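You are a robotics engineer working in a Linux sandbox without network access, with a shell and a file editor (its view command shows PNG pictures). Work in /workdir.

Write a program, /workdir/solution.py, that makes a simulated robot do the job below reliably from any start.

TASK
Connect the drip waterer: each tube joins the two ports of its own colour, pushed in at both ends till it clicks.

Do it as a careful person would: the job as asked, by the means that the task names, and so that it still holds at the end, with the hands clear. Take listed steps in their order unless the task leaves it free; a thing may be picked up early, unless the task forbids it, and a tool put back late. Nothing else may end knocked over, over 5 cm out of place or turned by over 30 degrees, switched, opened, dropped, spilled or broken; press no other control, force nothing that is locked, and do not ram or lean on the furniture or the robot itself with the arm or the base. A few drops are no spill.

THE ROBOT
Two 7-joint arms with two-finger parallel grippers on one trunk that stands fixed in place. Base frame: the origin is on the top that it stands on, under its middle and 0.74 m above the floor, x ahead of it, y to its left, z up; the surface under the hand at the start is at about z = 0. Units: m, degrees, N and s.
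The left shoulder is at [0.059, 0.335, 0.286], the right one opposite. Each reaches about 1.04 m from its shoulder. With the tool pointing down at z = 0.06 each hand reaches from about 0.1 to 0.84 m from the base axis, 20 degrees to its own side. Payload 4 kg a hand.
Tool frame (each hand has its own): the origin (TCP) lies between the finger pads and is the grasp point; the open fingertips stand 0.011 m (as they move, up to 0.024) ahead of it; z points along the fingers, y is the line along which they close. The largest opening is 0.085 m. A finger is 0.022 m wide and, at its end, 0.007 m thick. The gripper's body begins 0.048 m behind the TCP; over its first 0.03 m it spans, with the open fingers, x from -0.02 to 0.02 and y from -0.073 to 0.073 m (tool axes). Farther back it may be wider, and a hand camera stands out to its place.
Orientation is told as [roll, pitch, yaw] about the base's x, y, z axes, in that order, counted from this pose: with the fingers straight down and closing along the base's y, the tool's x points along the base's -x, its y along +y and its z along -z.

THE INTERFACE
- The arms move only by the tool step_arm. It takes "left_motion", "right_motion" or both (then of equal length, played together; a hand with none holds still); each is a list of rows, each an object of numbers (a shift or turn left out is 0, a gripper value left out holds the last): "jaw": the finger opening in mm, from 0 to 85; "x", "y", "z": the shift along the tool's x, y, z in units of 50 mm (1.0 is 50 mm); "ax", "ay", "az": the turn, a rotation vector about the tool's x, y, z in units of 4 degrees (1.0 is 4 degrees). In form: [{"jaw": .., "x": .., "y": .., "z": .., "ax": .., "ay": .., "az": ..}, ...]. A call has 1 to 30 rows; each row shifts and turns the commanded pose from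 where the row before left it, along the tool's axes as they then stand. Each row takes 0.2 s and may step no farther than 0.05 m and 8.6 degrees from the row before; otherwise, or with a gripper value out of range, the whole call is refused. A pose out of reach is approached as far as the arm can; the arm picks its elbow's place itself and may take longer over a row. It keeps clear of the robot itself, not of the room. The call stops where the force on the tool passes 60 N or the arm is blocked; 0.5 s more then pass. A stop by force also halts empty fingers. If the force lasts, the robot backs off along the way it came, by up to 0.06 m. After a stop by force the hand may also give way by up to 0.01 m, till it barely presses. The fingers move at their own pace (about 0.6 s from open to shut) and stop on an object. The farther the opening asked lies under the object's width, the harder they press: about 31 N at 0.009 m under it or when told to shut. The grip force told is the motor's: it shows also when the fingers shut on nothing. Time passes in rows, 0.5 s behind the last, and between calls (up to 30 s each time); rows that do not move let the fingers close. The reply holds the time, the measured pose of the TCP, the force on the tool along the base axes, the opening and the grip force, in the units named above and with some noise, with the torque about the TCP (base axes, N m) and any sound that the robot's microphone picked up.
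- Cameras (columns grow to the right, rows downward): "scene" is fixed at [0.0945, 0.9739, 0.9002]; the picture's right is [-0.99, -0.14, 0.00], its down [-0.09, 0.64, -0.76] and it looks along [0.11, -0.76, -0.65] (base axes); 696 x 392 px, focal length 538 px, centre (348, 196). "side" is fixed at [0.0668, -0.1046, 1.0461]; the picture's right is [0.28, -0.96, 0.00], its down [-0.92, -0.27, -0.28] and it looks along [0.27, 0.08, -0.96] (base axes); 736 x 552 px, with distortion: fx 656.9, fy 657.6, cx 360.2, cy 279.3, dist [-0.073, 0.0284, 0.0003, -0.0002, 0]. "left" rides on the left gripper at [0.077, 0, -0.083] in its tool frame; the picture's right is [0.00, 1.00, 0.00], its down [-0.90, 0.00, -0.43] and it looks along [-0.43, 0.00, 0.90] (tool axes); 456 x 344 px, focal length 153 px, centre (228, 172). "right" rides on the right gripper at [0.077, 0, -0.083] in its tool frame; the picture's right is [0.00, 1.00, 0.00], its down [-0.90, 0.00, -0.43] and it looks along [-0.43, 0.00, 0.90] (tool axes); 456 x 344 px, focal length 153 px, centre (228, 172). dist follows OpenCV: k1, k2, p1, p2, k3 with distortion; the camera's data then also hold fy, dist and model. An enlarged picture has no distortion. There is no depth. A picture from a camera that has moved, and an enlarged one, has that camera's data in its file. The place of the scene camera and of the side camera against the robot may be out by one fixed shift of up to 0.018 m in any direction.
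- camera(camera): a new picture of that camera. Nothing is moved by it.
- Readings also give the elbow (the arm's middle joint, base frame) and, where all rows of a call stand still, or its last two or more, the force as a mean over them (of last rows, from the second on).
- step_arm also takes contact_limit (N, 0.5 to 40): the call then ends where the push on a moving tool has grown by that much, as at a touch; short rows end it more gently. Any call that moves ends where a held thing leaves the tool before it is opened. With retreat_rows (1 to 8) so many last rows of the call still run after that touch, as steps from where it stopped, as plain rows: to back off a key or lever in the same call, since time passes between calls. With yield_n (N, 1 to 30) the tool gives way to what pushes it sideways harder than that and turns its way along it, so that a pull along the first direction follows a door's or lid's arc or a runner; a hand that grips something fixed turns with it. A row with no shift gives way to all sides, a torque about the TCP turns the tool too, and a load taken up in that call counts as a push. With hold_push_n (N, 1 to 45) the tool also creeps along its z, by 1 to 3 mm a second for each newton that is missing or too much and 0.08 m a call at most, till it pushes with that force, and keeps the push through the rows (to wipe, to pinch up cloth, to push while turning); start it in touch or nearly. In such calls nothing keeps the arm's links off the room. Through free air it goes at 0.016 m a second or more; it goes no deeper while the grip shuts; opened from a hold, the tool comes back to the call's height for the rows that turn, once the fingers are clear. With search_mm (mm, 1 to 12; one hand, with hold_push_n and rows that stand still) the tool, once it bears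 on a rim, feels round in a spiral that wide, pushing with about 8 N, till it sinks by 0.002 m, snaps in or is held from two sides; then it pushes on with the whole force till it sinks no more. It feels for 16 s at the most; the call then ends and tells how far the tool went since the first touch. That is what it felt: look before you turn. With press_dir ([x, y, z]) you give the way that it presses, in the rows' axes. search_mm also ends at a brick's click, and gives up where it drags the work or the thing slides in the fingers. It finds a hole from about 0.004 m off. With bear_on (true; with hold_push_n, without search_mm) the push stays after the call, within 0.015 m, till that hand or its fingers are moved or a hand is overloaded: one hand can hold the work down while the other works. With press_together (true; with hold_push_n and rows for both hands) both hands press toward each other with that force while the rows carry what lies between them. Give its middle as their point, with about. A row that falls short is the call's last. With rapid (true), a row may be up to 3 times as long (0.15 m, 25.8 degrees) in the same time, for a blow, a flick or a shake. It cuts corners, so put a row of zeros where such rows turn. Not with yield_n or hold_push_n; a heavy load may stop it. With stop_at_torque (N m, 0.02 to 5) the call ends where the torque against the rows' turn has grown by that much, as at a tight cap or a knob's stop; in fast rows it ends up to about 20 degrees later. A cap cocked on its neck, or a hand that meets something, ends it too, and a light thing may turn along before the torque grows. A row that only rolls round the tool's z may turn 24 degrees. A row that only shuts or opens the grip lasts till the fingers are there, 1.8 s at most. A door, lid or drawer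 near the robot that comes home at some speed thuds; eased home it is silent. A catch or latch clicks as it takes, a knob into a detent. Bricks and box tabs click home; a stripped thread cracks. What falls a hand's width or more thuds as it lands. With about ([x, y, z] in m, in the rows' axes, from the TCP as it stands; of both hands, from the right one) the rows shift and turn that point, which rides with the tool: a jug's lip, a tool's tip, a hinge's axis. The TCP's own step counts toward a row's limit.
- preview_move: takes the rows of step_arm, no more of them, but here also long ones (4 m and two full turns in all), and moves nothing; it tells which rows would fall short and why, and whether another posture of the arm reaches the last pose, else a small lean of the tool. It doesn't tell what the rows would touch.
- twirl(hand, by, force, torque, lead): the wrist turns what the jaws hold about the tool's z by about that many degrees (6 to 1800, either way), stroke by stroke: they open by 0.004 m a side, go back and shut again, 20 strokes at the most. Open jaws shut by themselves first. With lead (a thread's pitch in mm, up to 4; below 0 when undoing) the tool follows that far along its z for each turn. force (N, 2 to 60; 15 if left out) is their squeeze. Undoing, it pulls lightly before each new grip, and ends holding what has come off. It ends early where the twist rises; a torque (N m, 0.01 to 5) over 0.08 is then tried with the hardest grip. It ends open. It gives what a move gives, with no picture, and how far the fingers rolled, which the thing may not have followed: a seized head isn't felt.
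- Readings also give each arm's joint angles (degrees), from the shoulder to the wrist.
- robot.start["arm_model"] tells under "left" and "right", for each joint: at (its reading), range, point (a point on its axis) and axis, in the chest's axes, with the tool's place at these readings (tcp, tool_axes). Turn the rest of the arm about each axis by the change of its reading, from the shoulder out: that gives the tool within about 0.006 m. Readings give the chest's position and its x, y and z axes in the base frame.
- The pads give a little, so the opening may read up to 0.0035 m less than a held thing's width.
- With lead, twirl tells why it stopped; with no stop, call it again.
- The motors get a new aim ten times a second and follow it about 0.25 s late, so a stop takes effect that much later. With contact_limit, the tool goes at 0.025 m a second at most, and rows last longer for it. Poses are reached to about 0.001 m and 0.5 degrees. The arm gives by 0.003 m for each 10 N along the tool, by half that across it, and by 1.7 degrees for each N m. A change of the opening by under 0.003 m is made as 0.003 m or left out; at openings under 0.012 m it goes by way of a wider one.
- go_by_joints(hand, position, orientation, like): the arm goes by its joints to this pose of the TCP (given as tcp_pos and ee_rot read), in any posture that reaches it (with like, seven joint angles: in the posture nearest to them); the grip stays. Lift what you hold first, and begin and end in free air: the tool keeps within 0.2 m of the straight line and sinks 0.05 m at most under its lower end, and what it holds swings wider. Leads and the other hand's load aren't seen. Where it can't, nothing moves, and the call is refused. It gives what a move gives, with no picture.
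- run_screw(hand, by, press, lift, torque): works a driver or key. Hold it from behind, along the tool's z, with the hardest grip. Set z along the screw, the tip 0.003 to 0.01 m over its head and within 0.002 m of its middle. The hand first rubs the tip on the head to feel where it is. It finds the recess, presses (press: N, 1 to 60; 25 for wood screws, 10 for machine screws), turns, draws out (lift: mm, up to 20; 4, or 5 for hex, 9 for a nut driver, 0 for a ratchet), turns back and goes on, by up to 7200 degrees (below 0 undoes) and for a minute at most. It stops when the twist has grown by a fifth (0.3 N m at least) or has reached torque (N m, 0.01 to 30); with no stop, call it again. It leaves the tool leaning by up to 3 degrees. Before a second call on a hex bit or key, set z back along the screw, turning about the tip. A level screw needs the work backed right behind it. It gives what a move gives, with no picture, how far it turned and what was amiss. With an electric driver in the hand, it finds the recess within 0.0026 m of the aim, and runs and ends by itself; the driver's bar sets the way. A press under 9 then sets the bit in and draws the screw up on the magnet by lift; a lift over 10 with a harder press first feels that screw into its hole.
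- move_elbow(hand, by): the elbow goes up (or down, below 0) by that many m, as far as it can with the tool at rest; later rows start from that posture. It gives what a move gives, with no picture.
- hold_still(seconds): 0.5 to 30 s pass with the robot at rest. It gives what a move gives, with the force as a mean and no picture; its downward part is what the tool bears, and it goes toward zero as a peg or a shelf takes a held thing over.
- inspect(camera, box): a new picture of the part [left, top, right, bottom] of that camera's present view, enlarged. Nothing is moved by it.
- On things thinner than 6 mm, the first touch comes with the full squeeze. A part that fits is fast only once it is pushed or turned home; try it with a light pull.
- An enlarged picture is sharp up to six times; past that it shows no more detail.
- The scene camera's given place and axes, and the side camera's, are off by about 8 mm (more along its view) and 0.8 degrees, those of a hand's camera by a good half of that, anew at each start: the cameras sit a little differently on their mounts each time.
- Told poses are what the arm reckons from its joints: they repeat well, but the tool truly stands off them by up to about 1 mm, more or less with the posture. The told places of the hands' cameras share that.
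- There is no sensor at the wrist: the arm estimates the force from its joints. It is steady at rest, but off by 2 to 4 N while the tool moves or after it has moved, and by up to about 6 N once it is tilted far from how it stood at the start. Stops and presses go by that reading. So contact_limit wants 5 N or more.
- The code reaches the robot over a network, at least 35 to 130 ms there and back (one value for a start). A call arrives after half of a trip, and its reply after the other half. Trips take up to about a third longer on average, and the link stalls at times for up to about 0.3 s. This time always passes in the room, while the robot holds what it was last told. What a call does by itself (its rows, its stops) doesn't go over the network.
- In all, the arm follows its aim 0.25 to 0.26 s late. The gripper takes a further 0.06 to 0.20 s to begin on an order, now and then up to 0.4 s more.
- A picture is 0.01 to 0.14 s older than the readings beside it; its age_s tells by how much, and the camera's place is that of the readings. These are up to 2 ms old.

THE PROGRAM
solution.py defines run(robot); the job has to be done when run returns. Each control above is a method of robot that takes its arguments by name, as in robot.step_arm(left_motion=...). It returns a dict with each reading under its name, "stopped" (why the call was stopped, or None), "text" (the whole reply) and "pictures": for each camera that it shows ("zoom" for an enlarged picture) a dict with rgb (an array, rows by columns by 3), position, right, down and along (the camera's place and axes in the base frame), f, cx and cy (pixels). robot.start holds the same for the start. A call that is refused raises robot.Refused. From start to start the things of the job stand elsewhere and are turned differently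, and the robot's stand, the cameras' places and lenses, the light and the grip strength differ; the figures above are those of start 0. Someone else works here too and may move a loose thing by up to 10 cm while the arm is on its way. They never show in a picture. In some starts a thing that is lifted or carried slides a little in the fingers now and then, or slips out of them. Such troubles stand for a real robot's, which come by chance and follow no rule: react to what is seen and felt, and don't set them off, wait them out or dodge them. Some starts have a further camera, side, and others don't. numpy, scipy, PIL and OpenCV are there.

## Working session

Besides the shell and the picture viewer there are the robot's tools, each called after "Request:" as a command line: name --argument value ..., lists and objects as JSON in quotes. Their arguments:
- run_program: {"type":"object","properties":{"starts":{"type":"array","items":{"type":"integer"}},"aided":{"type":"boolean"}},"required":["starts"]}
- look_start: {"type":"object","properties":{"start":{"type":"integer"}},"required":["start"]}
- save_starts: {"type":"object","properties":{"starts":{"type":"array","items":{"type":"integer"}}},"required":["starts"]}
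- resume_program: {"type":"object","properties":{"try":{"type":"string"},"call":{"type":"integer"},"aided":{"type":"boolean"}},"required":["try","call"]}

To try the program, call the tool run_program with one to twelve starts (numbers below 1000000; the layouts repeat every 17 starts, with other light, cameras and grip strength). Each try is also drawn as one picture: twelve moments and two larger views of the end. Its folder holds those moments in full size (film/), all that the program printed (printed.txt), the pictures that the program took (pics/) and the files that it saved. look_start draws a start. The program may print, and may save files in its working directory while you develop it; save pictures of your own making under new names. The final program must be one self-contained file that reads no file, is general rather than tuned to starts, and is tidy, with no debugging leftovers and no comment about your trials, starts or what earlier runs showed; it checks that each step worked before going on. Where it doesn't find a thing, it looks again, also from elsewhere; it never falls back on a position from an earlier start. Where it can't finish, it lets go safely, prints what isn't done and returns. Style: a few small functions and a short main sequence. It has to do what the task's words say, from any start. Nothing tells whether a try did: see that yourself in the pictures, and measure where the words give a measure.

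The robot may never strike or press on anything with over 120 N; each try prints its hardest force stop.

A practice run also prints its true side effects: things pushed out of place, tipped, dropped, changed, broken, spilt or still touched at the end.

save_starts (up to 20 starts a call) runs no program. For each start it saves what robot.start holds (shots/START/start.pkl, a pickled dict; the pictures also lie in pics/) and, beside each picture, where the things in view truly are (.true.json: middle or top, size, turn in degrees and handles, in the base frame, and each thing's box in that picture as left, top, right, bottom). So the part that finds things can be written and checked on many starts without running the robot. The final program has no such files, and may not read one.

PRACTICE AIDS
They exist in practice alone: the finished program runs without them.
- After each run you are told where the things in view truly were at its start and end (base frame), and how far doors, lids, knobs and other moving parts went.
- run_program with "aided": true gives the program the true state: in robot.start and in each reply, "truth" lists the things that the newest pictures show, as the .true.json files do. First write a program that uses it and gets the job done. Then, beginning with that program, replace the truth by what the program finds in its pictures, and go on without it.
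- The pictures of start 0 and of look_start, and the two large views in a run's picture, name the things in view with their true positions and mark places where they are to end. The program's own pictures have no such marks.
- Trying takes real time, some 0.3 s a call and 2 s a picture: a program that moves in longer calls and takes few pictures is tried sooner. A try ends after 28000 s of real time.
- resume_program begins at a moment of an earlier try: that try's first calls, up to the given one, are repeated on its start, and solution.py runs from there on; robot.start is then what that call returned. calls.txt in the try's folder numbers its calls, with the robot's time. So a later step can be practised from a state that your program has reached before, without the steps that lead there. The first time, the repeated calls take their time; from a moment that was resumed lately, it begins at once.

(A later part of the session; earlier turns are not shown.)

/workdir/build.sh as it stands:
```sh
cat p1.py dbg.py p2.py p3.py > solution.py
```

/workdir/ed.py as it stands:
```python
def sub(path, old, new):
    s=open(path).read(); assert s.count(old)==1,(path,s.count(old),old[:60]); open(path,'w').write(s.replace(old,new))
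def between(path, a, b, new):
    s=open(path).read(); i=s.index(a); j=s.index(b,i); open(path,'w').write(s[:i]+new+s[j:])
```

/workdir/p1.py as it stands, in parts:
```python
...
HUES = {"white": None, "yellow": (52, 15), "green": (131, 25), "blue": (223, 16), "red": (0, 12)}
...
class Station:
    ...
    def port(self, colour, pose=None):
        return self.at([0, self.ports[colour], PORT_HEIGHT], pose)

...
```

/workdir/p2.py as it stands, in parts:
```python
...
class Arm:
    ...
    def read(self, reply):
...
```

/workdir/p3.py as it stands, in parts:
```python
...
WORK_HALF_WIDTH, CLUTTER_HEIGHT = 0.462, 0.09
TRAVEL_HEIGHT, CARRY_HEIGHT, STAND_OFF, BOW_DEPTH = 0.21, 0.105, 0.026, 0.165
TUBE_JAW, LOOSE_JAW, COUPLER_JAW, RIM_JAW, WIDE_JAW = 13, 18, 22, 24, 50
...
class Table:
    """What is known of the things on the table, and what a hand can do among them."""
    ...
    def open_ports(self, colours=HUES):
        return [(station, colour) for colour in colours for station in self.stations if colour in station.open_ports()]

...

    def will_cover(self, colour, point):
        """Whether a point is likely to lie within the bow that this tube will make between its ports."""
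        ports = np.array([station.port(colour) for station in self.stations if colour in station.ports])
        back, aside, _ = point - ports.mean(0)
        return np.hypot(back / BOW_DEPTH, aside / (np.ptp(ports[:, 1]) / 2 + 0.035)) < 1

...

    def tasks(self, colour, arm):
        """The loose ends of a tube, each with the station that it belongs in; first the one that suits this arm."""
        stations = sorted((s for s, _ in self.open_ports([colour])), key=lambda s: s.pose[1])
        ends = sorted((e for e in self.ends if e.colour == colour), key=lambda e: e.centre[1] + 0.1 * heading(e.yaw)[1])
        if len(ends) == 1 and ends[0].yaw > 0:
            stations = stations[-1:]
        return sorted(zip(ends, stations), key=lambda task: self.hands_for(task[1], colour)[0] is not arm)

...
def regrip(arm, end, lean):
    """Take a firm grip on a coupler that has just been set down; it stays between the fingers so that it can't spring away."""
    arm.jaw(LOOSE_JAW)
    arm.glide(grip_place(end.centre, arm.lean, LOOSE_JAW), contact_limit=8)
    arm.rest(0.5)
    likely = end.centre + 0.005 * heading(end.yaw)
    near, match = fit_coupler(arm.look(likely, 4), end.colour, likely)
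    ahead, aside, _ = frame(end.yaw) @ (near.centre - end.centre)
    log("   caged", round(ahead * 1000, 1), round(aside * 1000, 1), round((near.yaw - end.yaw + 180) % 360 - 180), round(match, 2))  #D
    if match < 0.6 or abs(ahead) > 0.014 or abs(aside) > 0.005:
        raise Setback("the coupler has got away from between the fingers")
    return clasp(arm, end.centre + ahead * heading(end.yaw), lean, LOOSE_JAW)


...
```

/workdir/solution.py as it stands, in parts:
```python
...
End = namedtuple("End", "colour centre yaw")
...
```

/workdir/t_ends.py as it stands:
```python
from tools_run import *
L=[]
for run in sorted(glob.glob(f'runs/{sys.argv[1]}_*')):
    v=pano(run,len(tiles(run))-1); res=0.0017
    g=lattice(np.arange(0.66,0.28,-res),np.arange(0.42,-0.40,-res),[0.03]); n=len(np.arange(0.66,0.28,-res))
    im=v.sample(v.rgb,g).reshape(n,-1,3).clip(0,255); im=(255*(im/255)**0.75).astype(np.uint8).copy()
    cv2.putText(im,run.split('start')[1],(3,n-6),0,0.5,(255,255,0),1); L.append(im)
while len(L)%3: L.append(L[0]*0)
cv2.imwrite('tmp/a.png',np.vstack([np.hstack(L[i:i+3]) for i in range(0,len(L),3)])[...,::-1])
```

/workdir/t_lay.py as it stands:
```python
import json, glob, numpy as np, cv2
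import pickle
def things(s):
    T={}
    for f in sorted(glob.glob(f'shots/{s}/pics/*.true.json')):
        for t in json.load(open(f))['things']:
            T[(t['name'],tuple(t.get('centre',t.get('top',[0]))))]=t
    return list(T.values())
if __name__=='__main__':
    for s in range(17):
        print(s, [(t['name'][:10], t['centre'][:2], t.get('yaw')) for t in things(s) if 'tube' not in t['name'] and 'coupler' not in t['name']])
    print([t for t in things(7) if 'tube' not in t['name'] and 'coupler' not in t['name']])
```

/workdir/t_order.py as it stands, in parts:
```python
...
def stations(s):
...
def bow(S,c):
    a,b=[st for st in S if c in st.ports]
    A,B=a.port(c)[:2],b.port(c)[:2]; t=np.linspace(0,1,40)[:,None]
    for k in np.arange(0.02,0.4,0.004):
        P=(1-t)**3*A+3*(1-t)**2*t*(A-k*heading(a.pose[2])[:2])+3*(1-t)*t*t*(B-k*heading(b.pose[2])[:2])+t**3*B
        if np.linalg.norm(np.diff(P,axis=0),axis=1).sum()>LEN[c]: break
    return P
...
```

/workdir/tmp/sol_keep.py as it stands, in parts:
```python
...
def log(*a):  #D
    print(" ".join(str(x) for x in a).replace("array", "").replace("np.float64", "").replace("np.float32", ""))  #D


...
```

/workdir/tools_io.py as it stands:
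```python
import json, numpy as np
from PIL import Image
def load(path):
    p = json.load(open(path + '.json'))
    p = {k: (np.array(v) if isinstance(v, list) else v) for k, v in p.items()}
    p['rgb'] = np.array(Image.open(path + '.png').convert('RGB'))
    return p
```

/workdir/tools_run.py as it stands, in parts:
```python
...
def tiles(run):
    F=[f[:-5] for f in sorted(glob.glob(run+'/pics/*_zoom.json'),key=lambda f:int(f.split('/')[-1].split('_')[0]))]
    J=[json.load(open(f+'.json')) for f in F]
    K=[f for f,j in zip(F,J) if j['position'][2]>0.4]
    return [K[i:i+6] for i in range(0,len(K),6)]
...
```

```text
truly, at the start (base frame, m): red tube middle [0.19, 0.05, 0.003]; red coupler middle [0.142, 0.326, 0.007], turned 8.0 degrees; red coupler middle [0.238, -0.225, 0.007], turned 8.0 degrees; blue tube middle [0.366, 0.148, 0.003]; blue coupler middle [0.424, 0.391, 0.007], turned -15.0 degrees; blue coupler middle [0.308, -0.095, 0.007], turned -16.0 degrees; green tube middle [0.425, -0.081, 0.004]; green coupler middle [0.418, 0.103, 0.007], turned 1.0 degrees; green coupler middle [0.433, -0.265, 0.007], turned 1.0 degrees; yellow tube middle [0.387, -0.214, 0.004]; yellow coupler middle [0.386, -0.059, 0.007], turned -1.0 degrees; yellow coupler middle [0.388, -0.368, 0.007], turned -1.0 degrees; white tube middle [0.309, 0.151, 0.004]; white coupler middle [0.313, 0.296, 0.007], turned -3.0 degrees; white coupler middle [0.305, 0.007, 0.007], turned -3.0 degrees; water canister middle [0.57, 0.152, 0.083], turned -88.0 degrees
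truly, at the end (base frame, m): red tube middle [0.371, 0.141, 0.017]; red coupler middle [0.48, 0.35, 0.036], turned -79.0 degrees; red coupler middle [0.469, -0.055, 0.036], turned -10.0 degrees; blue tube middle [0.371, 0.126, 0.014]; blue coupler middle [0.496, 0.272, 0.036], turned 115.0 degrees; blue coupler middle [0.469, -0.015, 0.036], turned 18.0 degrees; green tube middle [0.421, -0.202, 0.017]; green coupler middle [0.469, -0.095, 0.036], turned -98.0 degrees; green coupler middle [0.538, -0.283, 0.036], turned -90.0 degrees; yellow tube middle [0.435, -0.192, 0.025]; yellow coupler middle [0.469, -0.135, 0.036], turned 91.0 degrees; yellow coupler middle [0.546, -0.204, 0.036], turned 82.0 degrees; white tube middle [0.385, 0.076, 0.024]; white coupler middle [0.445, 0.148, 0.036], turned -93.0 degrees; white coupler middle [0.469, 0.025, 0.036], turned -8.0 degrees
                                                                                                                                                                                                                                                                                                                                                                                                                                                                                                                                                                                                                                                                                                                                                                                                                                                                                                                                                                                                                                                                                                                                                                                                                                                                                                                                                                                                                                                                                                                                                                 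                                                                                                                                                                                                                                                                                                                                                                                                                                                                                                                                                                                                                                                                                                                                                                                                                                                                                                                                                                                        
Every tube has clicked home at both ends.

start 265: the program ran to its end; ended at 923 s after 598 calls; force stops 0; side effects: none; picture: runs/058_start265/film.png
truly, at the start (base frame, m): red tube middle [0.254, 0.12, 0.003]; red coupler middle [0.245, 0.399, 0.007], turned 0.0 degrees; red coupler middle [0.263, -0.16, 0.007], turned 0.0 degrees; blue tube middle [0.293, 0.045, 0.003]; blue coupler middle [0.29, 0.295, 0.007], turned -1.0 degrees; blue coupler middle [0.295, -0.204, 0.007], turned -2.0 degrees; green tube middle [0.374, -0.111, 0.004]; green coupler middle [0.43, 0.065, 0.007], turned -19.0 degrees; green coupler middle [0.318, -0.287, 0.007], turned -20.0 degrees; yellow tube middle [0.386, -0.242, 0.004]; yellow coupler middle [0.364, -0.089, 0.008], turned 97.0 degrees; yellow coupler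 middle [0.407, -0.395, 0.007], turned 6.0 degrees; white tube middle [0.364, 0.156, 0.004]; white coupler middle [0.348, 0.299, 0.007], turned 5.0 degrees; white coupler middle [0.378, 0.012, 0.007], turned 5.0 degrees; water canister middle [0.596, 0.13, 0.083], turned -103.0 degrees
truly, at the end (base frame, m): red tube middle [0.37, 0.149, 0.017]; red coupler middle [0.47, 0.361, 0.035], turned 168.0 degrees; red coupler middle [0.469, -0.055, 0.036], turned -35.0 degrees; blue tube middle [0.364, 0.132, 0.013]; blue coupler middle [0.476, 0.281, 0.036], turned 104.0 degrees; blue coupler middle [0.469, -0.015, 0.036], turned 15.0 degrees; green tube middle [0.412, -0.213, 0.02]; green coupler middle [0.469, -0.095, 0.036], turned -100.0 degrees; green coupler middle [0.513, -0.311, 0.035], turned -84.0 degrees; yellow tube middle [0.415, -0.202, 0.02]; yellow coupler middle [0.469, -0.135, 0.036], turned 177.0 degrees; yellow coupler middle [0.511, -0.231, 0.036], turned -81.0 degrees; white tube middle [0.401, 0.094, 0.025]; white coupler middle [0.474, 0.158, 0.036], turned -106.0 degrees; white coupler middle [0.469, 0.025, 0.036], turned 24.0 degrees
                                                                                                                                                                                                                                                                                                                                                                                                                                                                                                                                                                                                                                                                                                                                                                                                                                                                                                                                                                                                                                                                                                                                                                                                                                                                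                                                                                                                                                                                                                                                                                                                                                                                                                                                                                                                                                                                                                                                                                                                                                                                                                                                                                                                                                                                                                                                                                                                                                                                                                                                                                         
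Every tube has clicked home at both ends.

start 266: the program ran to its end; ended at 888 s after 585 calls; force stops 0; side effects: none; picture: runs/058_start266/film.png
truly, at the start (base frame, m): red tube middle [0.209, 0.078, 0.003]; red coupler middle [0.182, 0.356, 0.007], turned 4.0 degrees; red coupler middle [0.236, -0.2, 0.007], turned 3.0 degrees; blue tube middle [0.371, 0.011, 0.003]; blue coupler middle [0.327, 0.257, 0.007], turned 8.0 degrees; blue coupler middle [0.415, -0.234, 0.007], turned 8.0 degrees; green tube middle [0.43, -0.236, 0.004]; green coupler middle [0.409, -0.053, 0.007], turned 5.0 degrees; green coupler middle [0.451, -0.42, 0.007], turned 5.0 degrees; yellow tube middle [0.46, -0.077, 0.004]; yellow coupler middle [0.438, 0.076, 0.007], turned 7.0 degrees; yellow coupler middle [0.482, -0.23, 0.007], turned 7.0 degrees; white tube middle [0.364, 0.243, 0.004]; white coupler middle [0.353, 0.387, 0.007], turned 3.0 degrees; white coupler middle [0.374, 0.099, 0.007], turned 3.0 degrees; water canister middle [0.624, 0.156, 0.083], turned -87.0 degrees
truly, at the end (base frame, m): red tube middle [0.368, 0.147, 0.017]; red coupler middle [0.469, 0.353, 0.036], turned -94.0 degrees; red coupler middle [0.469, -0.055, 0.036], turned -1.0 degrees; blue tube middle [0.36, 0.13, 0.013]; blue coupler middle [0.469, 0.273, 0.036], turned -100.0 degrees; blue coupler middle [0.469, -0.015, 0.036], turned 4.0 degrees; green tube middle [0.405, -0.21, 0.017]; green coupler middle [0.469, -0.095, 0.036], turned -157.0 degrees; green coupler middle [0.502, -0.312, 0.035], turned -90.0 degrees; yellow tube middle [0.412, -0.195, 0.024]; yellow coupler middle [0.469, -0.135, 0.036], turned 30.0 degrees; yellow coupler middle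 [0.511, -0.233, 0.036], turned 82.0 degrees; white tube middle [0.411, 0.087, 0.026]; white coupler middle [0.498, 0.149, 0.036], turned 149.0 degrees; white coupler middle [0.469, 0.025, 0.036], turned 88.0 degrees
                                                                                                                                                                                                                                                                                                                                                                                                                                                                                                                                                                                                                                                                                                                                                                                                                                                                                                                                                                                                                                                                                                                                                                                                                                                                                                                                                                                                                                                                                                                                                                                                                                                                                                                                                                                                                                                                                                                                                                                                                                                                                                                                                                                                                                                                       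                                                                                                                                                                                                                                                                                  
Every tube has clicked home at both ends.

start 250: the program ran to its end; ended at 925 s after 605 calls; force stops 0; side effects: none; picture: runs/058_start250/film.png
truly, at the start (base frame, m): red tube middle [0.249, 0.138, 0.004]; red coupler middle [0.246, 0.416, 0.007], turned 4.0 degrees; red coupler middle [0.261, -0.138, 0.007], turned 30.0 degrees; blue tube middle [0.252, -0.029, 0.003]; blue coupler middle [0.287, 0.213, 0.007], turned 1.0 degrees; blue coupler middle [0.215, -0.27, 0.007], turned -2.0 degrees; green tube middle [0.376, -0.071, 0.004]; green coupler middle [0.338, 0.109, 0.007], turned 8.0 degrees; green coupler middle [0.417, -0.251, 0.007], turned 10.0 degrees; yellow tube middle [0.341, -0.188, 0.004]; yellow coupler middle [0.276, -0.05, 0.007], turned 31.0 degrees; yellow coupler middle [0.375, -0.338, 0.007], turned 3.0 degrees; white tube middle [0.373, 0.227, 0.004]; white coupler middle [0.349, 0.37, 0.007], turned 8.0 degrees; white coupler middle [0.396, 0.085, 0.007], turned 8.0 degrees; silver dragon planter middle [0.573, -0.288, 0.077], turned -92.0 degrees
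truly, at the end (base frame, m): red tube middle [0.38, 0.151, 0.017]; red coupler middle [0.49, 0.36, 0.036], turned -93.0 degrees; red coupler middle [0.469, -0.055, 0.035], turned -1.0 degrees; blue tube middle [0.373, 0.134, 0.013]; blue coupler middle [0.494, 0.28, 0.036], turned 103.0 degrees; blue coupler middle [0.469, -0.015, 0.036], turned 29.0 degrees; green tube middle [0.405, -0.217, 0.019]; green coupler middle [0.469, -0.095, 0.035], turned -171.0 degrees; green coupler middle [0.496, -0.326, 0.036], turned -91.0 degrees; yellow tube middle [0.406, -0.203, 0.023]; yellow coupler middle [0.469, -0.135, 0.035], turned -177.0 degrees; yellow coupler middle [0.499, -0.246, 0.036], turned -87.0 degrees; white tube middle [0.392, 0.091, 0.025]; white coupler middle [0.455, 0.158, 0.036], turned -105.0 degrees; white coupler middle [0.469, 0.025, 0.036], turned -75.0 degrees
                                                                                                                                                                                                                                                                                                                                                                                                                                                                                                                                                                                                                                                                                                                                                                                                                                                                                                                                                                                                                                                                                                                                                                                                                                                                                                                                                                                                                                                                                                                                                              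                                                                                                                                                                                                                                                                                                                                                                                                                                                                                                                                                                                                                                                                                                                                                                                                                                                                                                                                                                                           
Every tube has clicked home at both ends.

start 268: the program ran to its end; ended at 727 s after 507 calls; force stops 0; side effects: none; picture: runs/058_start268/film.png
truly, at the start (base frame, m): red tube middle [0.265, 0.091, 0.003]; red coupler middle [0.278, 0.37, 0.007], turned -5.0 degrees; red coupler middle [0.253, -0.188, 0.007], turned -5.0 degrees; blue tube middle [0.345, 0.008, 0.003]; blue coupler middle [0.347, 0.257, 0.007], turned -2.0 degrees; blue coupler middle [0.314, -0.238, 0.007], turned -20.0 degrees; green tube middle [0.297, -0.145, 0.004]; green coupler middle [0.317, 0.038, 0.007], turned -4.0 degrees; green coupler middle [0.279, -0.328, 0.007], turned -5.0 degrees; yellow tube middle [0.377, -0.231, 0.004]; yellow coupler middle [0.431, -0.086, 0.007], turned -22.0 degrees; yellow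 coupler middle [0.323, -0.375, 0.007], turned -22.0 degrees; white tube middle [0.384, 0.168, 0.004]; white coupler middle [0.398, 0.312, 0.007], turned -7.0 degrees; white coupler middle [0.369, 0.024, 0.007], turned -7.0 degrees; water canister middle [0.572, 0.139, 0.083], turned -89.0 degrees
truly, at the end (base frame, m): red tube middle [0.404, 0.145, 0.017]; red coupler middle [0.546, 0.341, 0.036], turned -84.0 degrees; red coupler middle [0.469, -0.055, 0.036], turned -78.0 degrees; blue tube middle [0.405, 0.127, 0.014]; blue coupler middle [0.559, 0.262, 0.036], turned 103.0 degrees; blue coupler middle [0.469, -0.015, 0.036], turned 9.0 degrees; green tube middle [0.373, -0.209, 0.023]; green coupler middle [0.469, -0.095, 0.035], turned -175.0 degrees; green coupler middle [0.435, -0.328, 0.036], turned -94.0 degrees; yellow tube middle [0.378, -0.191, 0.019]; yellow coupler middle [0.469, -0.135, 0.035], turned 174.0 degrees; yellow coupler middle [0.443, -0.248, 0.036], turned -92.0 degrees; white tube middle [0.385, 0.071, 0.025]; white coupler middle [0.447, 0.136, 0.036], turned -91.0 degrees; white coupler middle [0.469, 0.025, 0.036], turned 85.0 degrees
                                                                                                                                                                                                                                                                                                                                                                                                                                                                                                                                                                                                                                                                                                                                                                                                                                                                                                                                                                                                                                                                                                                                                                                                                                                  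                                                                                                                                                                                                                                                                                                                                                                                                                                                                                                                                                                                                                                                                                                                                                                                                                                                                                                                                                                                                                                                                                                                                                                                                                                                                                                       
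Every tube has clicked home at both ends.

start 269: the program ran to its end; ended at 794 s after 531 calls; force stops 0; side effects: none; picture: runs/058_start269/film.png
truly, at the start (base frame, m): red tube middle [0.233, -0.074, 0.003]; red coupler middle [0.228, 0.206, 0.007], turned -1.0 degrees; red coupler middle [0.238, -0.353, 0.007], turned -1.0 degrees; blue tube middle [0.358, 0.05, 0.005]; blue coupler middle [0.307, 0.295, 0.007], turned 4.0 degrees; blue coupler middle [0.435, -0.185, 0.008], turned 116.0 degrees; green tube middle [0.286, -0.078, 0.004]; green coupler middle [0.318, 0.104, 0.007], turned -11.0 degrees; green coupler middle [0.256, -0.259, 0.007], turned -11.0 degrees; yellow tube middle [0.371, -0.204, 0.004]; yellow coupler middle [0.423, -0.059, 0.007], turned -31.0 degrees; yellow coupler middle [0.32, -0.35, 0.007], turned -23.0 degrees; white tube middle [0.434, 0.263, 0.004]; white coupler middle [0.413, 0.406, 0.007], turned 7.0 degrees; white coupler middle [0.454, 0.12, 0.007], turned 7.0 degrees; water canister middle [0.596, 0.158, 0.083], turned -89.0 degrees
truly, at the end (base frame, m): red tube middle [0.367, 0.141, 0.016]; red coupler middle [0.474, 0.349, 0.036], turned -84.0 degrees; red coupler middle [0.469, -0.055, 0.036], turned 9.0 degrees; blue tube middle [0.368, 0.115, 0.014]; blue coupler middle [0.488, 0.27, 0.036], turned 112.0 degrees; blue coupler middle [0.469, -0.015, 0.036], turned -86.0 degrees; green tube middle [0.387, -0.212, 0.023]; green coupler middle [0.469, -0.095, 0.036], turned -161.0 degrees; green coupler middle [0.465, -0.32, 0.036], turned -82.0 degrees; yellow tube middle [0.388, -0.196, 0.019]; yellow coupler middle [0.469, -0.135, 0.036], turned -105.0 degrees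; yellow coupler middle [0.464, -0.24, 0.036], turned -82.0 degrees; white tube middle [0.398, 0.085, 0.025]; white coupler middle [0.47, 0.156, 0.036], turned -91.0 degrees; white coupler middle [0.469, 0.025, 0.036], turned 9.0 degrees
                                                                                                                                                                                                                                                                                                                                                                                                                                                                                                                                                                                                                                                                                                                                                                                                                                                                                                                                                                                                                                                                                                                                                                                                                                                                                                                                                                                                                                                                                                                                                                                                                                                                                                                                                                                                                                                                                                                                                                                                                                                                                                                                                                                                                                                  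                                                                                                                                                                                                                                                                                                       
Every tube has clicked home at both ends.

start 270: the program ran to its end; ended at 715 s after 495 calls; force stops 0; side effects: none; picture: runs/058_start270/film.png
truly, at the start (base frame, m): red tube middle [0.262, 0.133, 0.005]; red coupler middle [0.296, 0.41, 0.007], turned -9.0 degrees; red coupler middle [0.226, -0.144, 0.007], turned -11.0 degrees; blue tube middle [0.249, -0.068, 0.003]; blue coupler middle [0.209, 0.178, 0.007], turned 5.0 degrees; blue coupler middle [0.278, -0.315, 0.007], turned 8.0 degrees; green tube middle [0.377, -0.2, 0.004]; green coupler middle [0.439, -0.029, 0.007], turned -13.0 degrees; green coupler middle [0.318, -0.372, 0.007], turned -9.0 degrees; yellow tube middle [0.375, -0.187, 0.006]; yellow coupler middle [0.379, -0.032, 0.007], turned -8.0 degrees; yellow coupler middle [0.378, -0.341, 0.007], turned 146.0 degrees; white tube middle [0.354, 0.209, 0.004]; white coupler middle [0.357, 0.354, 0.007], turned -3.0 degrees; white coupler middle [0.35, 0.065, 0.007], turned -3.0 degrees; water canister middle [0.595, 0.151, 0.083], turned -88.0 degrees
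truly, at the end (base frame, m): red tube middle [0.396, 0.136, 0.015]; red coupler middle [0.525, 0.344, 0.036], turned -127.0 degrees; red coupler middle [0.469, -0.055, 0.036], turned 17.0 degrees; blue tube middle [0.399, 0.123, 0.016]; blue coupler middle [0.548, 0.268, 0.036], turned 111.0 degrees; blue coupler middle [0.469, -0.015, 0.036], turned 83.0 degrees; green tube middle [0.365, -0.19, 0.018]; green coupler middle [0.469, -0.095, 0.036], turned -102.0 degrees; green coupler middle [0.428, -0.298, 0.036], turned -105.0 degrees; yellow tube middle [0.378, -0.173, 0.022]; yellow coupler middle [0.469, -0.135, 0.036], turned 99.0 degrees; yellow coupler middle [0.449, -0.22, 0.036], turned -99.0 degrees; white tube middle [0.397, 0.08, 0.024]; white coupler middle [0.47, 0.148, 0.036], turned -99.0 degrees; white coupler middle [0.469, 0.025, 0.035], turned 3.0 degrees
                                                                                                                                                                                                                                                                                                                                                                                                                                                                                                                                                                                                                                                                                                                                                                                                                                                                                                                                                                                                                                                                                                                                                                                                                                                                                                                                                                                                                                                                                                                                                                 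                                                                                                                                                                                                                                                                                                                                                                                                                                                                                                                                                                                                                                                                                                                                                                                                                                                                                                                                                                                        
Every tube has clicked home at both ends.
```

```bash
cd /workdir; mkdir -p tmp/keep058 && cp p1.py p2.py p3.py tmp/keep058/; for d in runs/058_*; do s=${d##*start}; echo "== $s ($((s%17))) $(grep -E '^connect' $d/printed.txt | awk '{printf "%s", substr($2,1,1)}')"; grep -E "^shift|Setback|come out|reseat|     >|RIM|TIP|nudge from|SOMEONE" $d/printed.txt | cut -c1-125; done; python t_ends.py 058
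```

```text
== 240 (2) ggwwyybbrr
   nudge from [  0.5675  -0.2308 -12.905 ] to [ 0.556  -0.2661  3.095 ] [-193.   -7.    0.]
shift green [ 0.432  -0.0201] 80 left [ 0.4283 -0.1742] [90. 10.  0.] 13 0
shift green [ 0.4138 -0.1087] 72 left [ 0.4138 -0.1087] [72. 10.  0.] 22 0.0051
shift blue [ 0.4171 -0.1533] -78 right [ 0.4058 -0.0893] [-78.  10.   0.] 13 0
== 250 (12) ggwwyybbrr
shift yellow [ 0.2796 -0.0612] 119 left [ 0.2796 -0.0612] [119.  10.   0.] 22 0.0051
shift blue [ 0.2431 -0.1255] -110 right [ 0.2431 -0.1255] [-110.   10.    0.] 22 0.0051
     > stopped in row 5 (right hand): the force on the tool changed by as much as was a None [ 0.2468 -0.1201  0.039 ] [0.2 0
Setback: the fingers met something on their way down
shift blue [ 0.2431 -0.1258] -111 right [ 0.2431 -0.1258] [-111.   10.    0.] 22 0.0051
     > stopped in row 6 (right hand): the force on the tool changed by as much as was a None [ 0.2471 -0.1193  0.0384] [-0.9 
Setback: the fingers met something on their way down
shift blue [ 0.2428 -0.1255] -110 right [ 0.2841 -0.0184] [-115.    0.    0.] 13 0
shift red [0.2469 0.4018] 90 left [0.2469 0.4018] [90. 10. 15.] 22 0
     > stopped in row 4 (left hand): the force on the tool changed by as much as was as None [0.3196 0.2967 0.0315] [ 0.3 -0.
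== 256 (1) ggwwbbyrry
shift blue [ 0.3765 -0.1796] -72 right [ 0.3765 -0.1796] [-72.   0.   0.] 22 0.0051
shift yellow [ 0.3508 -0.3412] -95 left [ 0.353  -0.2565] [90.  0.  0.] 13 0
shift yellow [0.3803 0.0288] 81 left [ 0.3747 -0.0258] [86.  0.  0.] 13 0
== 258 (3) wwyyggbbrr
shift yellow [ 0.2939 -0.0429] 98 left [ 0.2939 -0.0429] [98.  0.  0.] 22 0.0051
shift red [0.2278 0.3436] 88 left [0.2278 0.3436] [88. 20. 15.] 22 0
     > stopped in row 4 (left hand): the force on the tool changed by as much as was as None [0.2996 0.2927 0.0316] [-1.1 -1.
== 259 (4) yywwwbbbggrr
shift white [0.3711 0.2461] 91 left [0.3711 0.2461] [91.  0.  0.] 22 0.0051
     > stopped in row 1 (left hand): the force on the tool changed by as much as was as None [0.3206 0.2004 0.0286] [-1.   0.
Setback: the fingers met something on their way down
shift white [0.3213 0.2048] 98 left [0.3213 0.2048] [98.  0.  0.] 22 0.0051
shift blue [ 0.3798 -0.186 ] -79 right [ 0.3798 -0.186 ] [-79.   0.   0.] 22 0.0051
Setback: the coupler does not sit well in the fingers
== 260 (5) wwwyyggbbrr
shift white [0.3724 0.3945] 103 left [0.3724 0.3945] [103.  10.  -8.] 22 0
     > stopped in row 4 (left hand): the force on the tool changed by as much as was as None [0.3408 0.2966 0.0292] [-0.9  0.
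Setback: the coupler has got away from between the fingers
     > stopped in row 9 (left hand): the force on the tool changed by as much as was as None [ 0.4488 -0.1348  0.0555] [-2.1 
   in [-10.   -0.   -1.4] [-2.1 -0.6 -2.1] RIM
shift red [0.1952 0.2414] 92 left [0.1952 0.2414] [92. 20. 15.] 22 0
     > stopped in row 4 (left hand): the force on the tool changed by as much as was as None [0.2404 0.1731 0.0322] [-1.   0.
== 262 (7) yyggwwbbrr
   nudge from [  0.5683  -0.1821 -32.0505] to [ 0.559  -0.2495 -8.0505] [-32.   7.   0.]
shift red [0.1443 0.3161] 98 right [0.1443 0.3161] [-262.   20.   15.] 22 0
Setback: the right arm found no way: it found no way there; nothing moved
shift red [0.1443 0.3157] 98 right [0.1633 0.2126] [-252.   10.    0.] 13 0
== 265 (10) yyyggwwbbrry
shift yellow [ 0.3608 -0.1023] 100 left [ 0.3608 -0.1023] [100.   0.   0.] 22 0.0051
Setback: the coupler does not sit well in the fingers
shift yellow [ 0.3929 -0.091 ] 53 left [ 0.3929 -0.091 ] [53.  0.  0.] 22 0.0051
Setback: the coupler does not sit well in the fingers
shift blue [ 0.2876 -0.1383] -95 right [ 0.2876 -0.1383] [-95.   0.   0.] 22 0.0051
     > stopped in row 4 (right hand): the force on the tool changed by as much as was a None [ 0.3    -0.101   0.0299] [ 0.  
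shift red [0.244  0.3877] 91 left [0.244  0.3877] [91. 10. 15.] 22 0
     > stopped in row 4 (left hand): the force on the tool changed by as much as was as None [0.3209 0.2968 0.0306] [-0.6 -0.
== 266 (11) yywwbbggrr
shift yellow [0.4411 0.075 ] 97 left [0.4411 0.075 ] [97.  0.  0.] 22 0
shift blue [ 0.4045 -0.1556] -81 right [ 0.3988 -0.1211] [-81.  10.   0.] 13 0
shift red [0.184  0.3442] 94 right [0.184  0.3442] [-266.   20.   15.] 22 0
     > stopped in row 4 (right hand): the force on the tool changed by as much as was a None [0.2814 0.2927 0.0319] [ 1.2 -0.
== 268 (13) wwyybbggrr
== 269 (14) wwbbyyggrr
shift green [ 0.2557 -0.2573] -100 left [ 0.2557 -0.2573] [260.  10.   0.] 22 0.0051
== 270 (15) wwyyggbbrr
     > stopped in row 9 (left hand): the force on the tool changed by as much as was as None [ 0.4498 -0.132   0.055 ] [-0.4 
```

View /workdir/tmp/a.png

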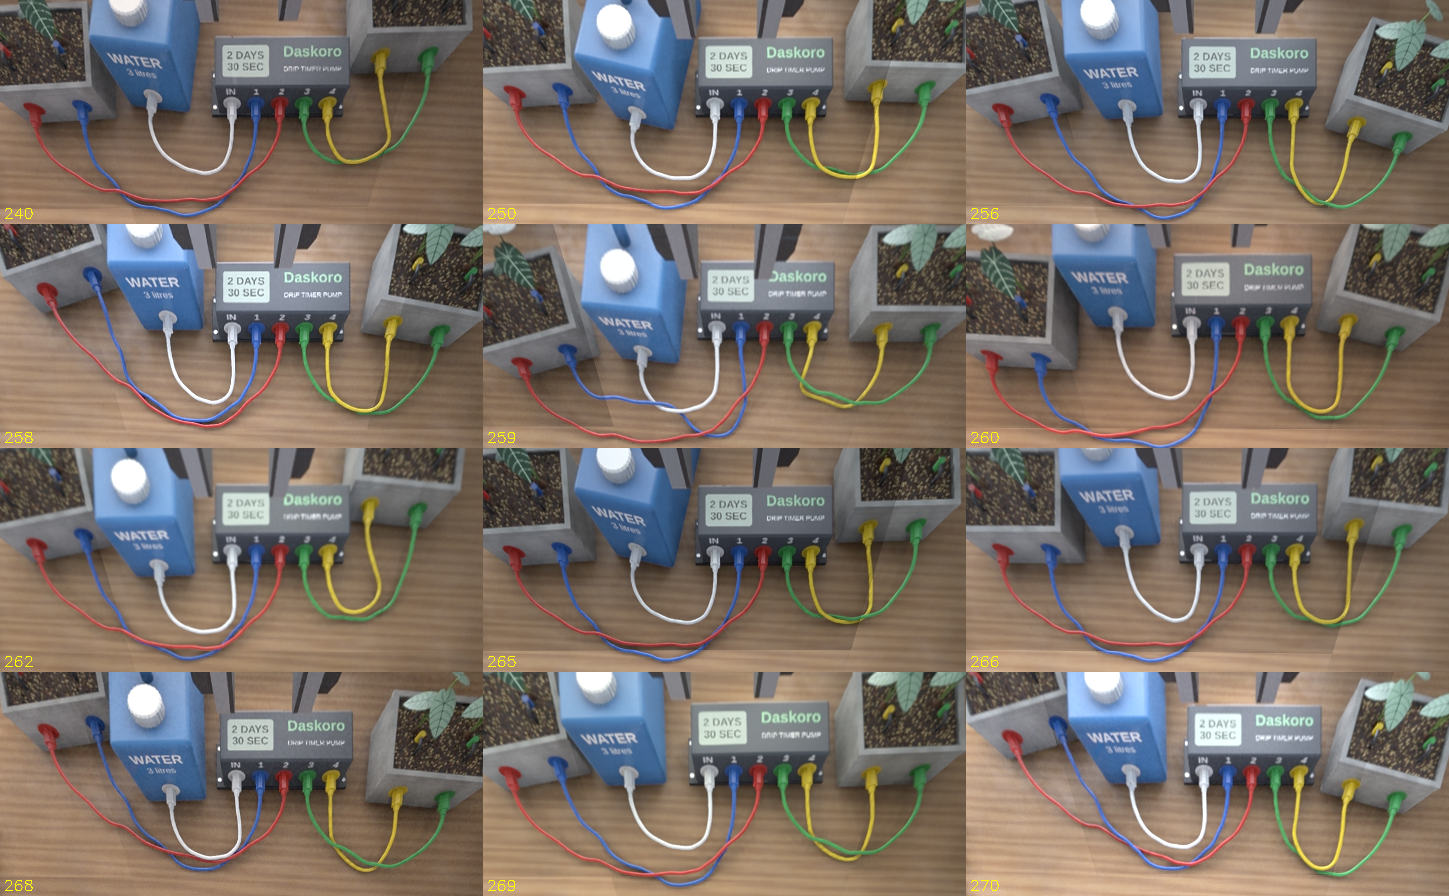

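```bash
cd /workdir && for s in 259 265; do echo "== $s"; grep -B9 "Setback: the coupler does not sit" runs/058_start$s/printed.txt | cut -c1-120; done; echo == 256; grep -n -E "no plan|^connect|^shift|rest at|weak|traced" runs/058_start256/printed.txt | tail -24 | cut -c1-130
```

```text
== 259
connect blue [ 0.36 -0.08] to pump right [-79.  16.   0.] regrip
   caged 12.3 2.9 19 0.87
   grip 0.0148 [ 0.6  0.5 -0. ] [-1.2 -1.  -2.7]
   hold [ 8.3  3.5  0.7  3.4 -1. ] 0.62
   again 14.0 0.62 -1.0 0.0
   grip 0.0148 [-0.5 -0.4  0.4] [-1.9  0.  -1.6]
   hold [ 6.9  3.5  0.7 -2.   3.3] 0.59
   anew 11.3 0.59 18.3
   trouble: the coupler does not sit well in the fingers
Setback: the coupler does not sit well in the fingers
== 265
connect yellow [ 0.4  -0.14] to pump left [100.  16.   0.] regrip
   caged 11.7 -1.4 -18 0.81
   grip 0.0148 [-0.2  0.2 -0.7] [-1.3 -0.6 -0.5]
   hold [ 9.1  0.9  0.3 -1.8 -0.7] 0.51
   again 16.4 0.51 0 0.0
   grip 0.0152 [ 0.1  0.1 -0.5] [0.2 0.4 0.4]
   hold [ 7.5  1.7 -0.9 21.7  2. ] 0.53
   anew 13.6 0.53 18.0
   trouble: the coupler does not sit well in the fingers
Setback: the coupler does not sit well in the fingers
--
connect yellow [ 0.4  -0.14] to pump left [83. 16.  0.] regrip
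   caged 5.2 0.1 -11 0.81
   grip 0.0148 [ 0.3 -0.4  0.1] [-0.9  0.8 -1.6]
   hold [ 3.   1.4  0.3 -1.2 -2.6] 0.81
   again 5.1 0.81 -2.6 0.0
   grip 0.0148 [-0.2  0.8 -0. ] [-1.9 -0.8 -0.3]
   hold [ 6.  -0.3 -0.1 -0.5  5.8] 0.59
   anew 10.6 0.59 19.1
   trouble: the coupler does not sit well in the fingers
Setback: the coupler does not sit well in the fingers
== 256
58:   rest at [ 0.32 -0.02] -72
59:shift blue [ 0.3765 -0.1796] -72 right [ 0.3765 -0.1796] [-72.   0.   0.] 22 0.0051
62:connect blue [ 0.32 -0.02] to pump right [-72.  16.   0.] regrip
72:   no plan for yellow [ 0.3508 -0.3412] -95 right planter right  [ 0.3539 -0.2864  0.003 ]
73:   no plan for yellow [ 0.371  -0.0345] 90 pump left  [ 0.3706 -0.1293  0.003 ]
74:   no plan for yellow [ 0.3508 -0.3412] -95 right planter left  [ 0.3539 -0.2864  0.003 ]
75:   no plan for yellow [ 0.371  -0.0345] 90 pump right  [ 0.3706 -0.1293  0.003 ]
76:   rest at [ 0.36 -0.22] -125
77:shift yellow [ 0.3508 -0.3412] -95 left [ 0.353  -0.2565] [90.  0.  0.] 13 0
79:   no plan for yellow [0.3726 0.0348] 139 pump left  [ 0.4289 -0.1069  0.003 ]
80:connect yellow [ 0.3564 -0.2192] to right planter right [-131.   10.    0.] 
90:   no plan for yellow [0.3803 0.0288] 81 pump left crowded [0.3762 0.0042 0.003 ]
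91:   no plan for yellow [0.3803 0.0288] 81 pump right crowded [0.3762 0.0042 0.003 ]
92:   rest at [ 0.34 -0.04] 81
93:shift yellow [0.3803 0.0288] 81 left [ 0.3747 -0.0258] [86.  0.  0.] 13 0
95:   no plan for yellow [ 0.336  -0.0275] 61 pump left  [ 0.3215 -0.2042  0.003 ]
96:   no plan for yellow [ 0.336  -0.0275] 61 pump right  [ 0.3215 -0.2042  0.003 ]
97:connect red [0.2186 0.2763] to left planter left [91. 22.  8.] 
107:   no plan for yellow [ 0.3363 -0.0275] 61 pump left  [ 0.3214 -0.2039  0.003 ]
108:   no plan for yellow [ 0.3363 -0.0275] 61 pump right  [ 0.3214 -0.2039  0.003 ]
109:connect red [ 0.2352 -0.1289] to pump right [-103.   28.    0.] 
119:   no plan for yellow [ 0.3392 -0.0267] 60 pump left  [ 0.3247 -0.2033  0.003 ]
120:   no plan for yellow [ 0.3392 -0.0267] 60 pump right  [ 0.3247 -0.2033  0.003 ]
121:connect yellow [ 0.336  -0.0275] to pump left [60. 22.  0.] 
```

```bash
cd /workdir && python - <<'E'
import sys
sys.argv=['x']
exec(open('tools_run.py').read().split("if __name__")[0])
print(len(tiles('runs/058_start256')), [t[0].split('/')[-1] for t in tiles('runs/058_start256')])
E
python tools_run.py runs/058_start256 3 0 3 5 7 8 9 10 11 12
```

```text
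15 ['007_zoom', '042_zoom', '090_zoom', '166_zoom', '210_zoom', '258_zoom', '301_zoom', '361_zoom', '397_zoom', '444_zoom', '478_zoom', '522_zoom', '568_zoom', '582_zoom', '623_zoom']
```

View /workdir/tmp/a.png

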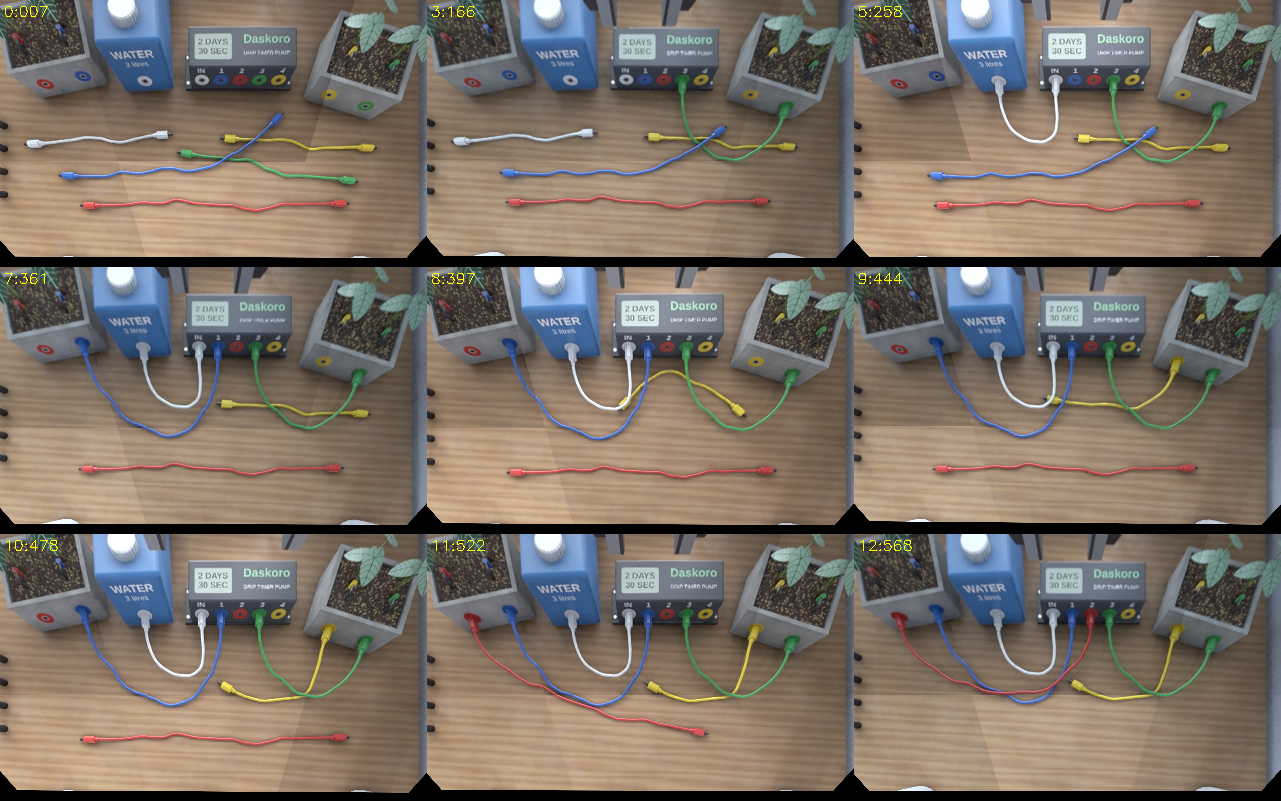

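```bash
cd /workdir && python - <<'E'
s=open('t_order.py').read()
s=s[:s.index("    cov={")]
s+='''    P={c:sorted([st.port(c)[:2] for st in S if c in st.ports],key=lambda p:p[1]) for c in C}
    B={c:(np.vstack([bow(S,c),bow(S,c)[[-1,0]]+[0.1,0]])*1000).astype(np.float32) for c in C}
    def hinder(size,near,i,j):
        mixed=lambda a,b:np.ptp(np.int8([size(i,p)<0 for p in np.linspace(a,b,20)]))>0
        return sum(abs(size(i,E[j][k]))<near or (mixed(E[j][k],P[j][k]) and mixed(*E[j])) for k in (0,1))
    true=lambda i,p:-cv2.pointPolygonTest(B[i],tuple(p*1000),True)
    cov={(i,j):hinder(true,20,i,j) for i in C for j in C if i!=j}
    cost=lambda o:sum(cov[p] for p in itertools.combinations(o,2))
    f=lambda o:''.join(c[0] for c in o)+str(cost(o))
    C2=['white','yellow','blue','green','red']
    out=[f(sorted(C2,key=lambda c:min(0.4795-E[c][:,0].mean(),.09))),f(min(itertools.permutations(C),key=cost)),'|']
    for wide,deep,near in (0.01,0.14,0.2),(0.01,0.15,0.15),(0.015,0.15,0.2),(0.0,0.15,0.2),(0.01,0.16,0.15):
        def size(c,p):
            d=p-np.mean(P[c],0); return np.hypot(d[0]/deep,d[1]/((P[c][1][1]-P[c][0][1])/2+wide))-1
        cv={p:hinder(size,near,*p) for p in cov}
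        out.append(f(min(itertools.permutations(C),key=lambda o:sum(cv[p] for p in itertools.combinations(o,2)))))
    print(s,*out,' '.join(f"{i[0]}>{j[0]}{v}" for (i,j),v in cov.items() if v and i!='red'))
'''
open('t_order2.py','w').write(s)
E
python t_order2.py
```

```text
0 ywbgr0 wygbr0 | wygbr0 wygbr0 wygbr0 wygbr0 wygbr0 g>y2 b>w1
1 wybgr3 wbygr2 | wbygr2 wbygr2 wbygr2 wbygr2 wbygr2 w>g1 y>b1 g>y2 g>b1 b>w1 b>g1
2 gbwyr4 ygwbr1 | wbygr2 wbygr2 wbygr2 wbygr2 wbygr2 w>g1 g>y2 g>b1 b>w1 b>g1
3 wybgr1 wygbr0 | wygbr0 wygbr0 wygbr0 wygbr0 wygbr0 g>y2 b>w1 b>g1
4 ybwgr2 ywbgr1 | ywbgr1 ywbgr1 ywbgr1 ywbgr1 ywbgr1 w>y1 y>b1 g>y1 g>b1 b>w1 b>y1
5 gwybr2 wygbr0 | wygbr0 wygbr0 wygbr0 wygbr0 wygbr0 g>y2 b>w1 b>g1
6 ywbgr0 ywgbr0 | ywgbr0 ywgbr0 ywgbr0 ywgbr0 ywgbr0 w>y1 g>y1 b>w1 b>y1
7 gywbr2 ygwbr0 | ygwbr0 ygwbr0 ygwbr0 ygwbr0 ygwbr0 w>g1 g>y2 b>g1
8 wybgr1 wygbr0 | wygbr0 wygbr0 wygbr0 wygbr0 wygbr0 g>y2 b>w2 b>g1
9 ywbgr0 wygbr0 | wygbr0 wygbr0 wygbr0 wygbr0 wygbr0 g>y2 b>w1
10 wybgr2 ygwbr0 | ygwbr0 ygwbr0 ygwbr0 ygwbr0 ygwbr0 w>g1 g>y2 b>w2 b>g1
11 ygwbr2 ywbgr1 | ywbgr1 ywbgr1 ywbgr1 ywbgr1 ywbgr1 w>y1 y>b1 g>y1 g>b1 b>w1 b>y1
12 wybgr3 gwybr0 | gwybr0 gwybr0 gwybr0 gwybr0 ygwbr1 w>g1 y>g1 b>w1 b>g1
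13 wybgr1 wygbr0 | wybgr1 wybgr1 wybgr1 wybgr1 wbygr1 g>y2 b>w2 b>g1
14 wybgr2 wbygr1 | wbygr1 wbygr1 wbygr1 wbygr1 wbygr1 y>b1 g>y2 g>b1 b>w1 b>g1
15 wybgr1 wygbr0 | wygbr0 wygbr0 wygbr0 wygbr0 wygbr0 g>y2 b>w1 b>g1
16 ywbgr0 ywgbr0 | ywgbr0 ywgbr0 ywgbr0 wygbr1 ywgbr0 w>y1 g>y2 b>y1
```

```bash
cd /workdir && cat > e1_tmp.py <<'E'
from ed import *
sub('p3.py','0.026, 0.165','0.026, 0.15')
s=open('p3.py').read()
a=s.index('    def will_cover'); b=s.index('    def tasks(self')
s=s[:a]+'''    def hindrance(self, colour, other):
        """How many loose ends of another tube would lie under this tube's bow, or would have to be wound round it."""
        def beyond(points):
            back, aside, _ = (points - ports.mean(0)).T
            return np.hypot(back / BOW_DEPTH, aside / (np.ptp(ports[:, 1]) / 2 + 0.01)) - 1

        def meets(start, stop):
            return len(set(beyond(np.linspace(start, stop, 40)) > 0)) > 1

        ports = np.array([station.port(colour) for station in self.stations if colour in station.ports])
        tasks = self.tasks(other, self.arms[0])
        runs_under = len(tasks) == 2 and meets(*(end.centre for end, _ in tasks))
        return sum(abs(beyond(end.centre)) < 0.17 or runs_under and meets(end.centre, station.port(other)) for end, station in tasks)

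    def order(self):
        """The unfinished tubes: troublesome ones last, half-done ones first, and else so that they hinder each other least."""
        def urgency(colour):
            ports = self.open_ports([colour])
            return sum(station.failures[colour] for station, _ in ports) // 3, len(ports)

        colours = [colour for colour in HUES if self.open_ports([colour])]
        costs = {pair: self.hindrance(*pair) for pair in itertools.permutations(colours, 2)}
        best = min(itertools.permutations(colours), key=lambda order: sum(map(costs.get, itertools.combinations(order, 2))))
        log("   order", [c[0] for c in best], {a[0] + b[0]: int(v) for (a, b), v in costs.items() if v and a != "red"})  #D
        return sorted(best, key=urgency)

'''+s[b:]
open('p3.py','w').write(s)
E
python e1_tmp.py && sh build.sh && python t_lint.py | head -3; python - <<'E'
import glob,re
R=[]
for d in sorted(glob.glob('/workdir/runs/0[45]*_start*')):
    L=open(d+'/printed.txt').read().splitlines()
    for i,l in enumerate(L):
        if l.strip().startswith('caged'):
            a=float(l.split()[1]); out='?'
            for m in L[i+1:i+25]:
                if 'Setback' in m: out=m[9:30]; break
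                if 'pulled' in m: out='ok'; break
            R.append((a,out))
print([(a,o) for a,o in sorted(R) if abs(a)>4.5]); print(sum(abs(a)<=4.5 for a,o in R),[r for r in R if abs(r[0])<=4.5 and r[1]!='ok'])
E
```

```text
unused def run
unused globals []
write-only attrs ['goal']
[(5.0, 'ok'), (5.0, 'ok'), (5.2, 'the coupler does not '), (5.6, 'ok'), (5.7, 'the fingers shut to 1'), (6.0, 'ok'), (6.3, 'ok'), (6.8, 'ok'), (7.3, 'ok'), (7.7, 'ok'), (7.8, 'ok'), (8.0, 'ok'), (8.2, 'the fingers shut to 1'), (8.3, 'the coupler does not '), (8.4, 'ok'), (8.4, 'the fingers met somet'), (8.8, 'the fingers shut to 1'), (9.2, 'the coupler does not '), (9.3, 'the coupler has got a'), (9.8, 'the coupler sits aske'), (10.0, 'the coupler does not '), (10.2, 'ok'), (10.8, 'the fingers met somet'), (11.7, 'the coupler does not '), (12.3, 'the coupler does not '), (13.5, 'the coupler does not '), (14.9, 'the coupler has got a'), (19.6, 'the coupler has got a'), (20.4, 'the coupler has got a'), (20.7, 'the coupler has got a'), (23.1, 'the coupler has got a')]
23 [(3.4, 'the fingers met somet')]
```

```bash
cd /workdir && cat > e1_tmp.py <<'E'
from ed import *
sub('p3.py','if match < 0.6 or abs(ahead) > 0.014 or abs(aside) > 0.005:','if match < 0.6 or abs(ahead) > 0.008 or abs(aside) > 0.005:')
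E
python e1_tmp.py && sh build.sh && cat > t_ord3.py <<'E'
# dry check of Table.order on true places
import numpy as np, glob, re
exec(open('solution.py').read())
from t_lay import things
exec(open('t_order2.py').read().split('def stations')[1].split('def bow')[0].join(['def stations','']))
for s in range(17):
    t=Table(['L','R']); t.stations=stations(s); t.pump=t.stations[0]
    T=things(s)+things(s+204)+things(s+221)
    for c in HUES:
        E=np.unique(np.round([x['centre'][:2] for x in T if x['name']==c+' coupler'],2),axis=0)
        t.ends+=[End(c,np.r_[E[np.argmin(E[:,1])],0.0075],-90),End(c,np.r_[E[np.argmax(E[:,1])],0.0075],90)]
    print(s,end=''); t.order()
t.ends=t.ends[3:]; t.stations[0].joined.add('red'); print(t.order()); t.ends=[]; print(t.order())
E
python t_ord3.py | tr -d "',"
```

```text
0   order [w y g b r] {gy: 2 bw: 1}
1   order [w b y g r] {wg: 1 yb: 1 gy: 2 gb: 1 bw: 1 bg: 1}
2   order [w b y g r] {wg: 1 yb: 1 gy: 2 gb: 1 bw: 2 bg: 1}
3   order [w y g b r] {gy: 2 bw: 1}
4   order [y w b g r] {wy: 1 yb: 1 gy: 1 gb: 1 bw: 1 by: 1}
5   order [w y g b r] {gy: 2 bw: 1 bg: 1}
6   order [y w g b r] {wy: 1 gy: 1 bw: 1 by: 1}
7   order [y g w b r] {wg: 1 gy: 2 bg: 1}
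8   order [w y g b r] {gy: 2 bw: 2}
9   order [w y g b r] {gy: 1 bw: 2}
10   order [y g w b r] {wg: 1 gy: 2 bw: 2 bg: 1}
11   order [y w b g r] {wy: 1 yb: 1 gy: 1 gb: 1 bw: 1 by: 1}
12   order [g w y b r] {wg: 1 yg: 1 bw: 1 bg: 1}
13   order [w y b g r] {wg: 1 gy: 2 gb: 1 bw: 2}
14   order [w b y g r] {wg: 1 yb: 1 gy: 2 gb: 1 bw: 1 bg: 1}
15   order [w y g b r] {gy: 2 bg: 1}
16   order [y w g b r] {wy: 1 gy: 2 by: 1}
   order [y w g b r] {wy: 1 by: 1}
[red yellow white green blue]
   order [w y g b r] {}
[red white yellow green blue]
```

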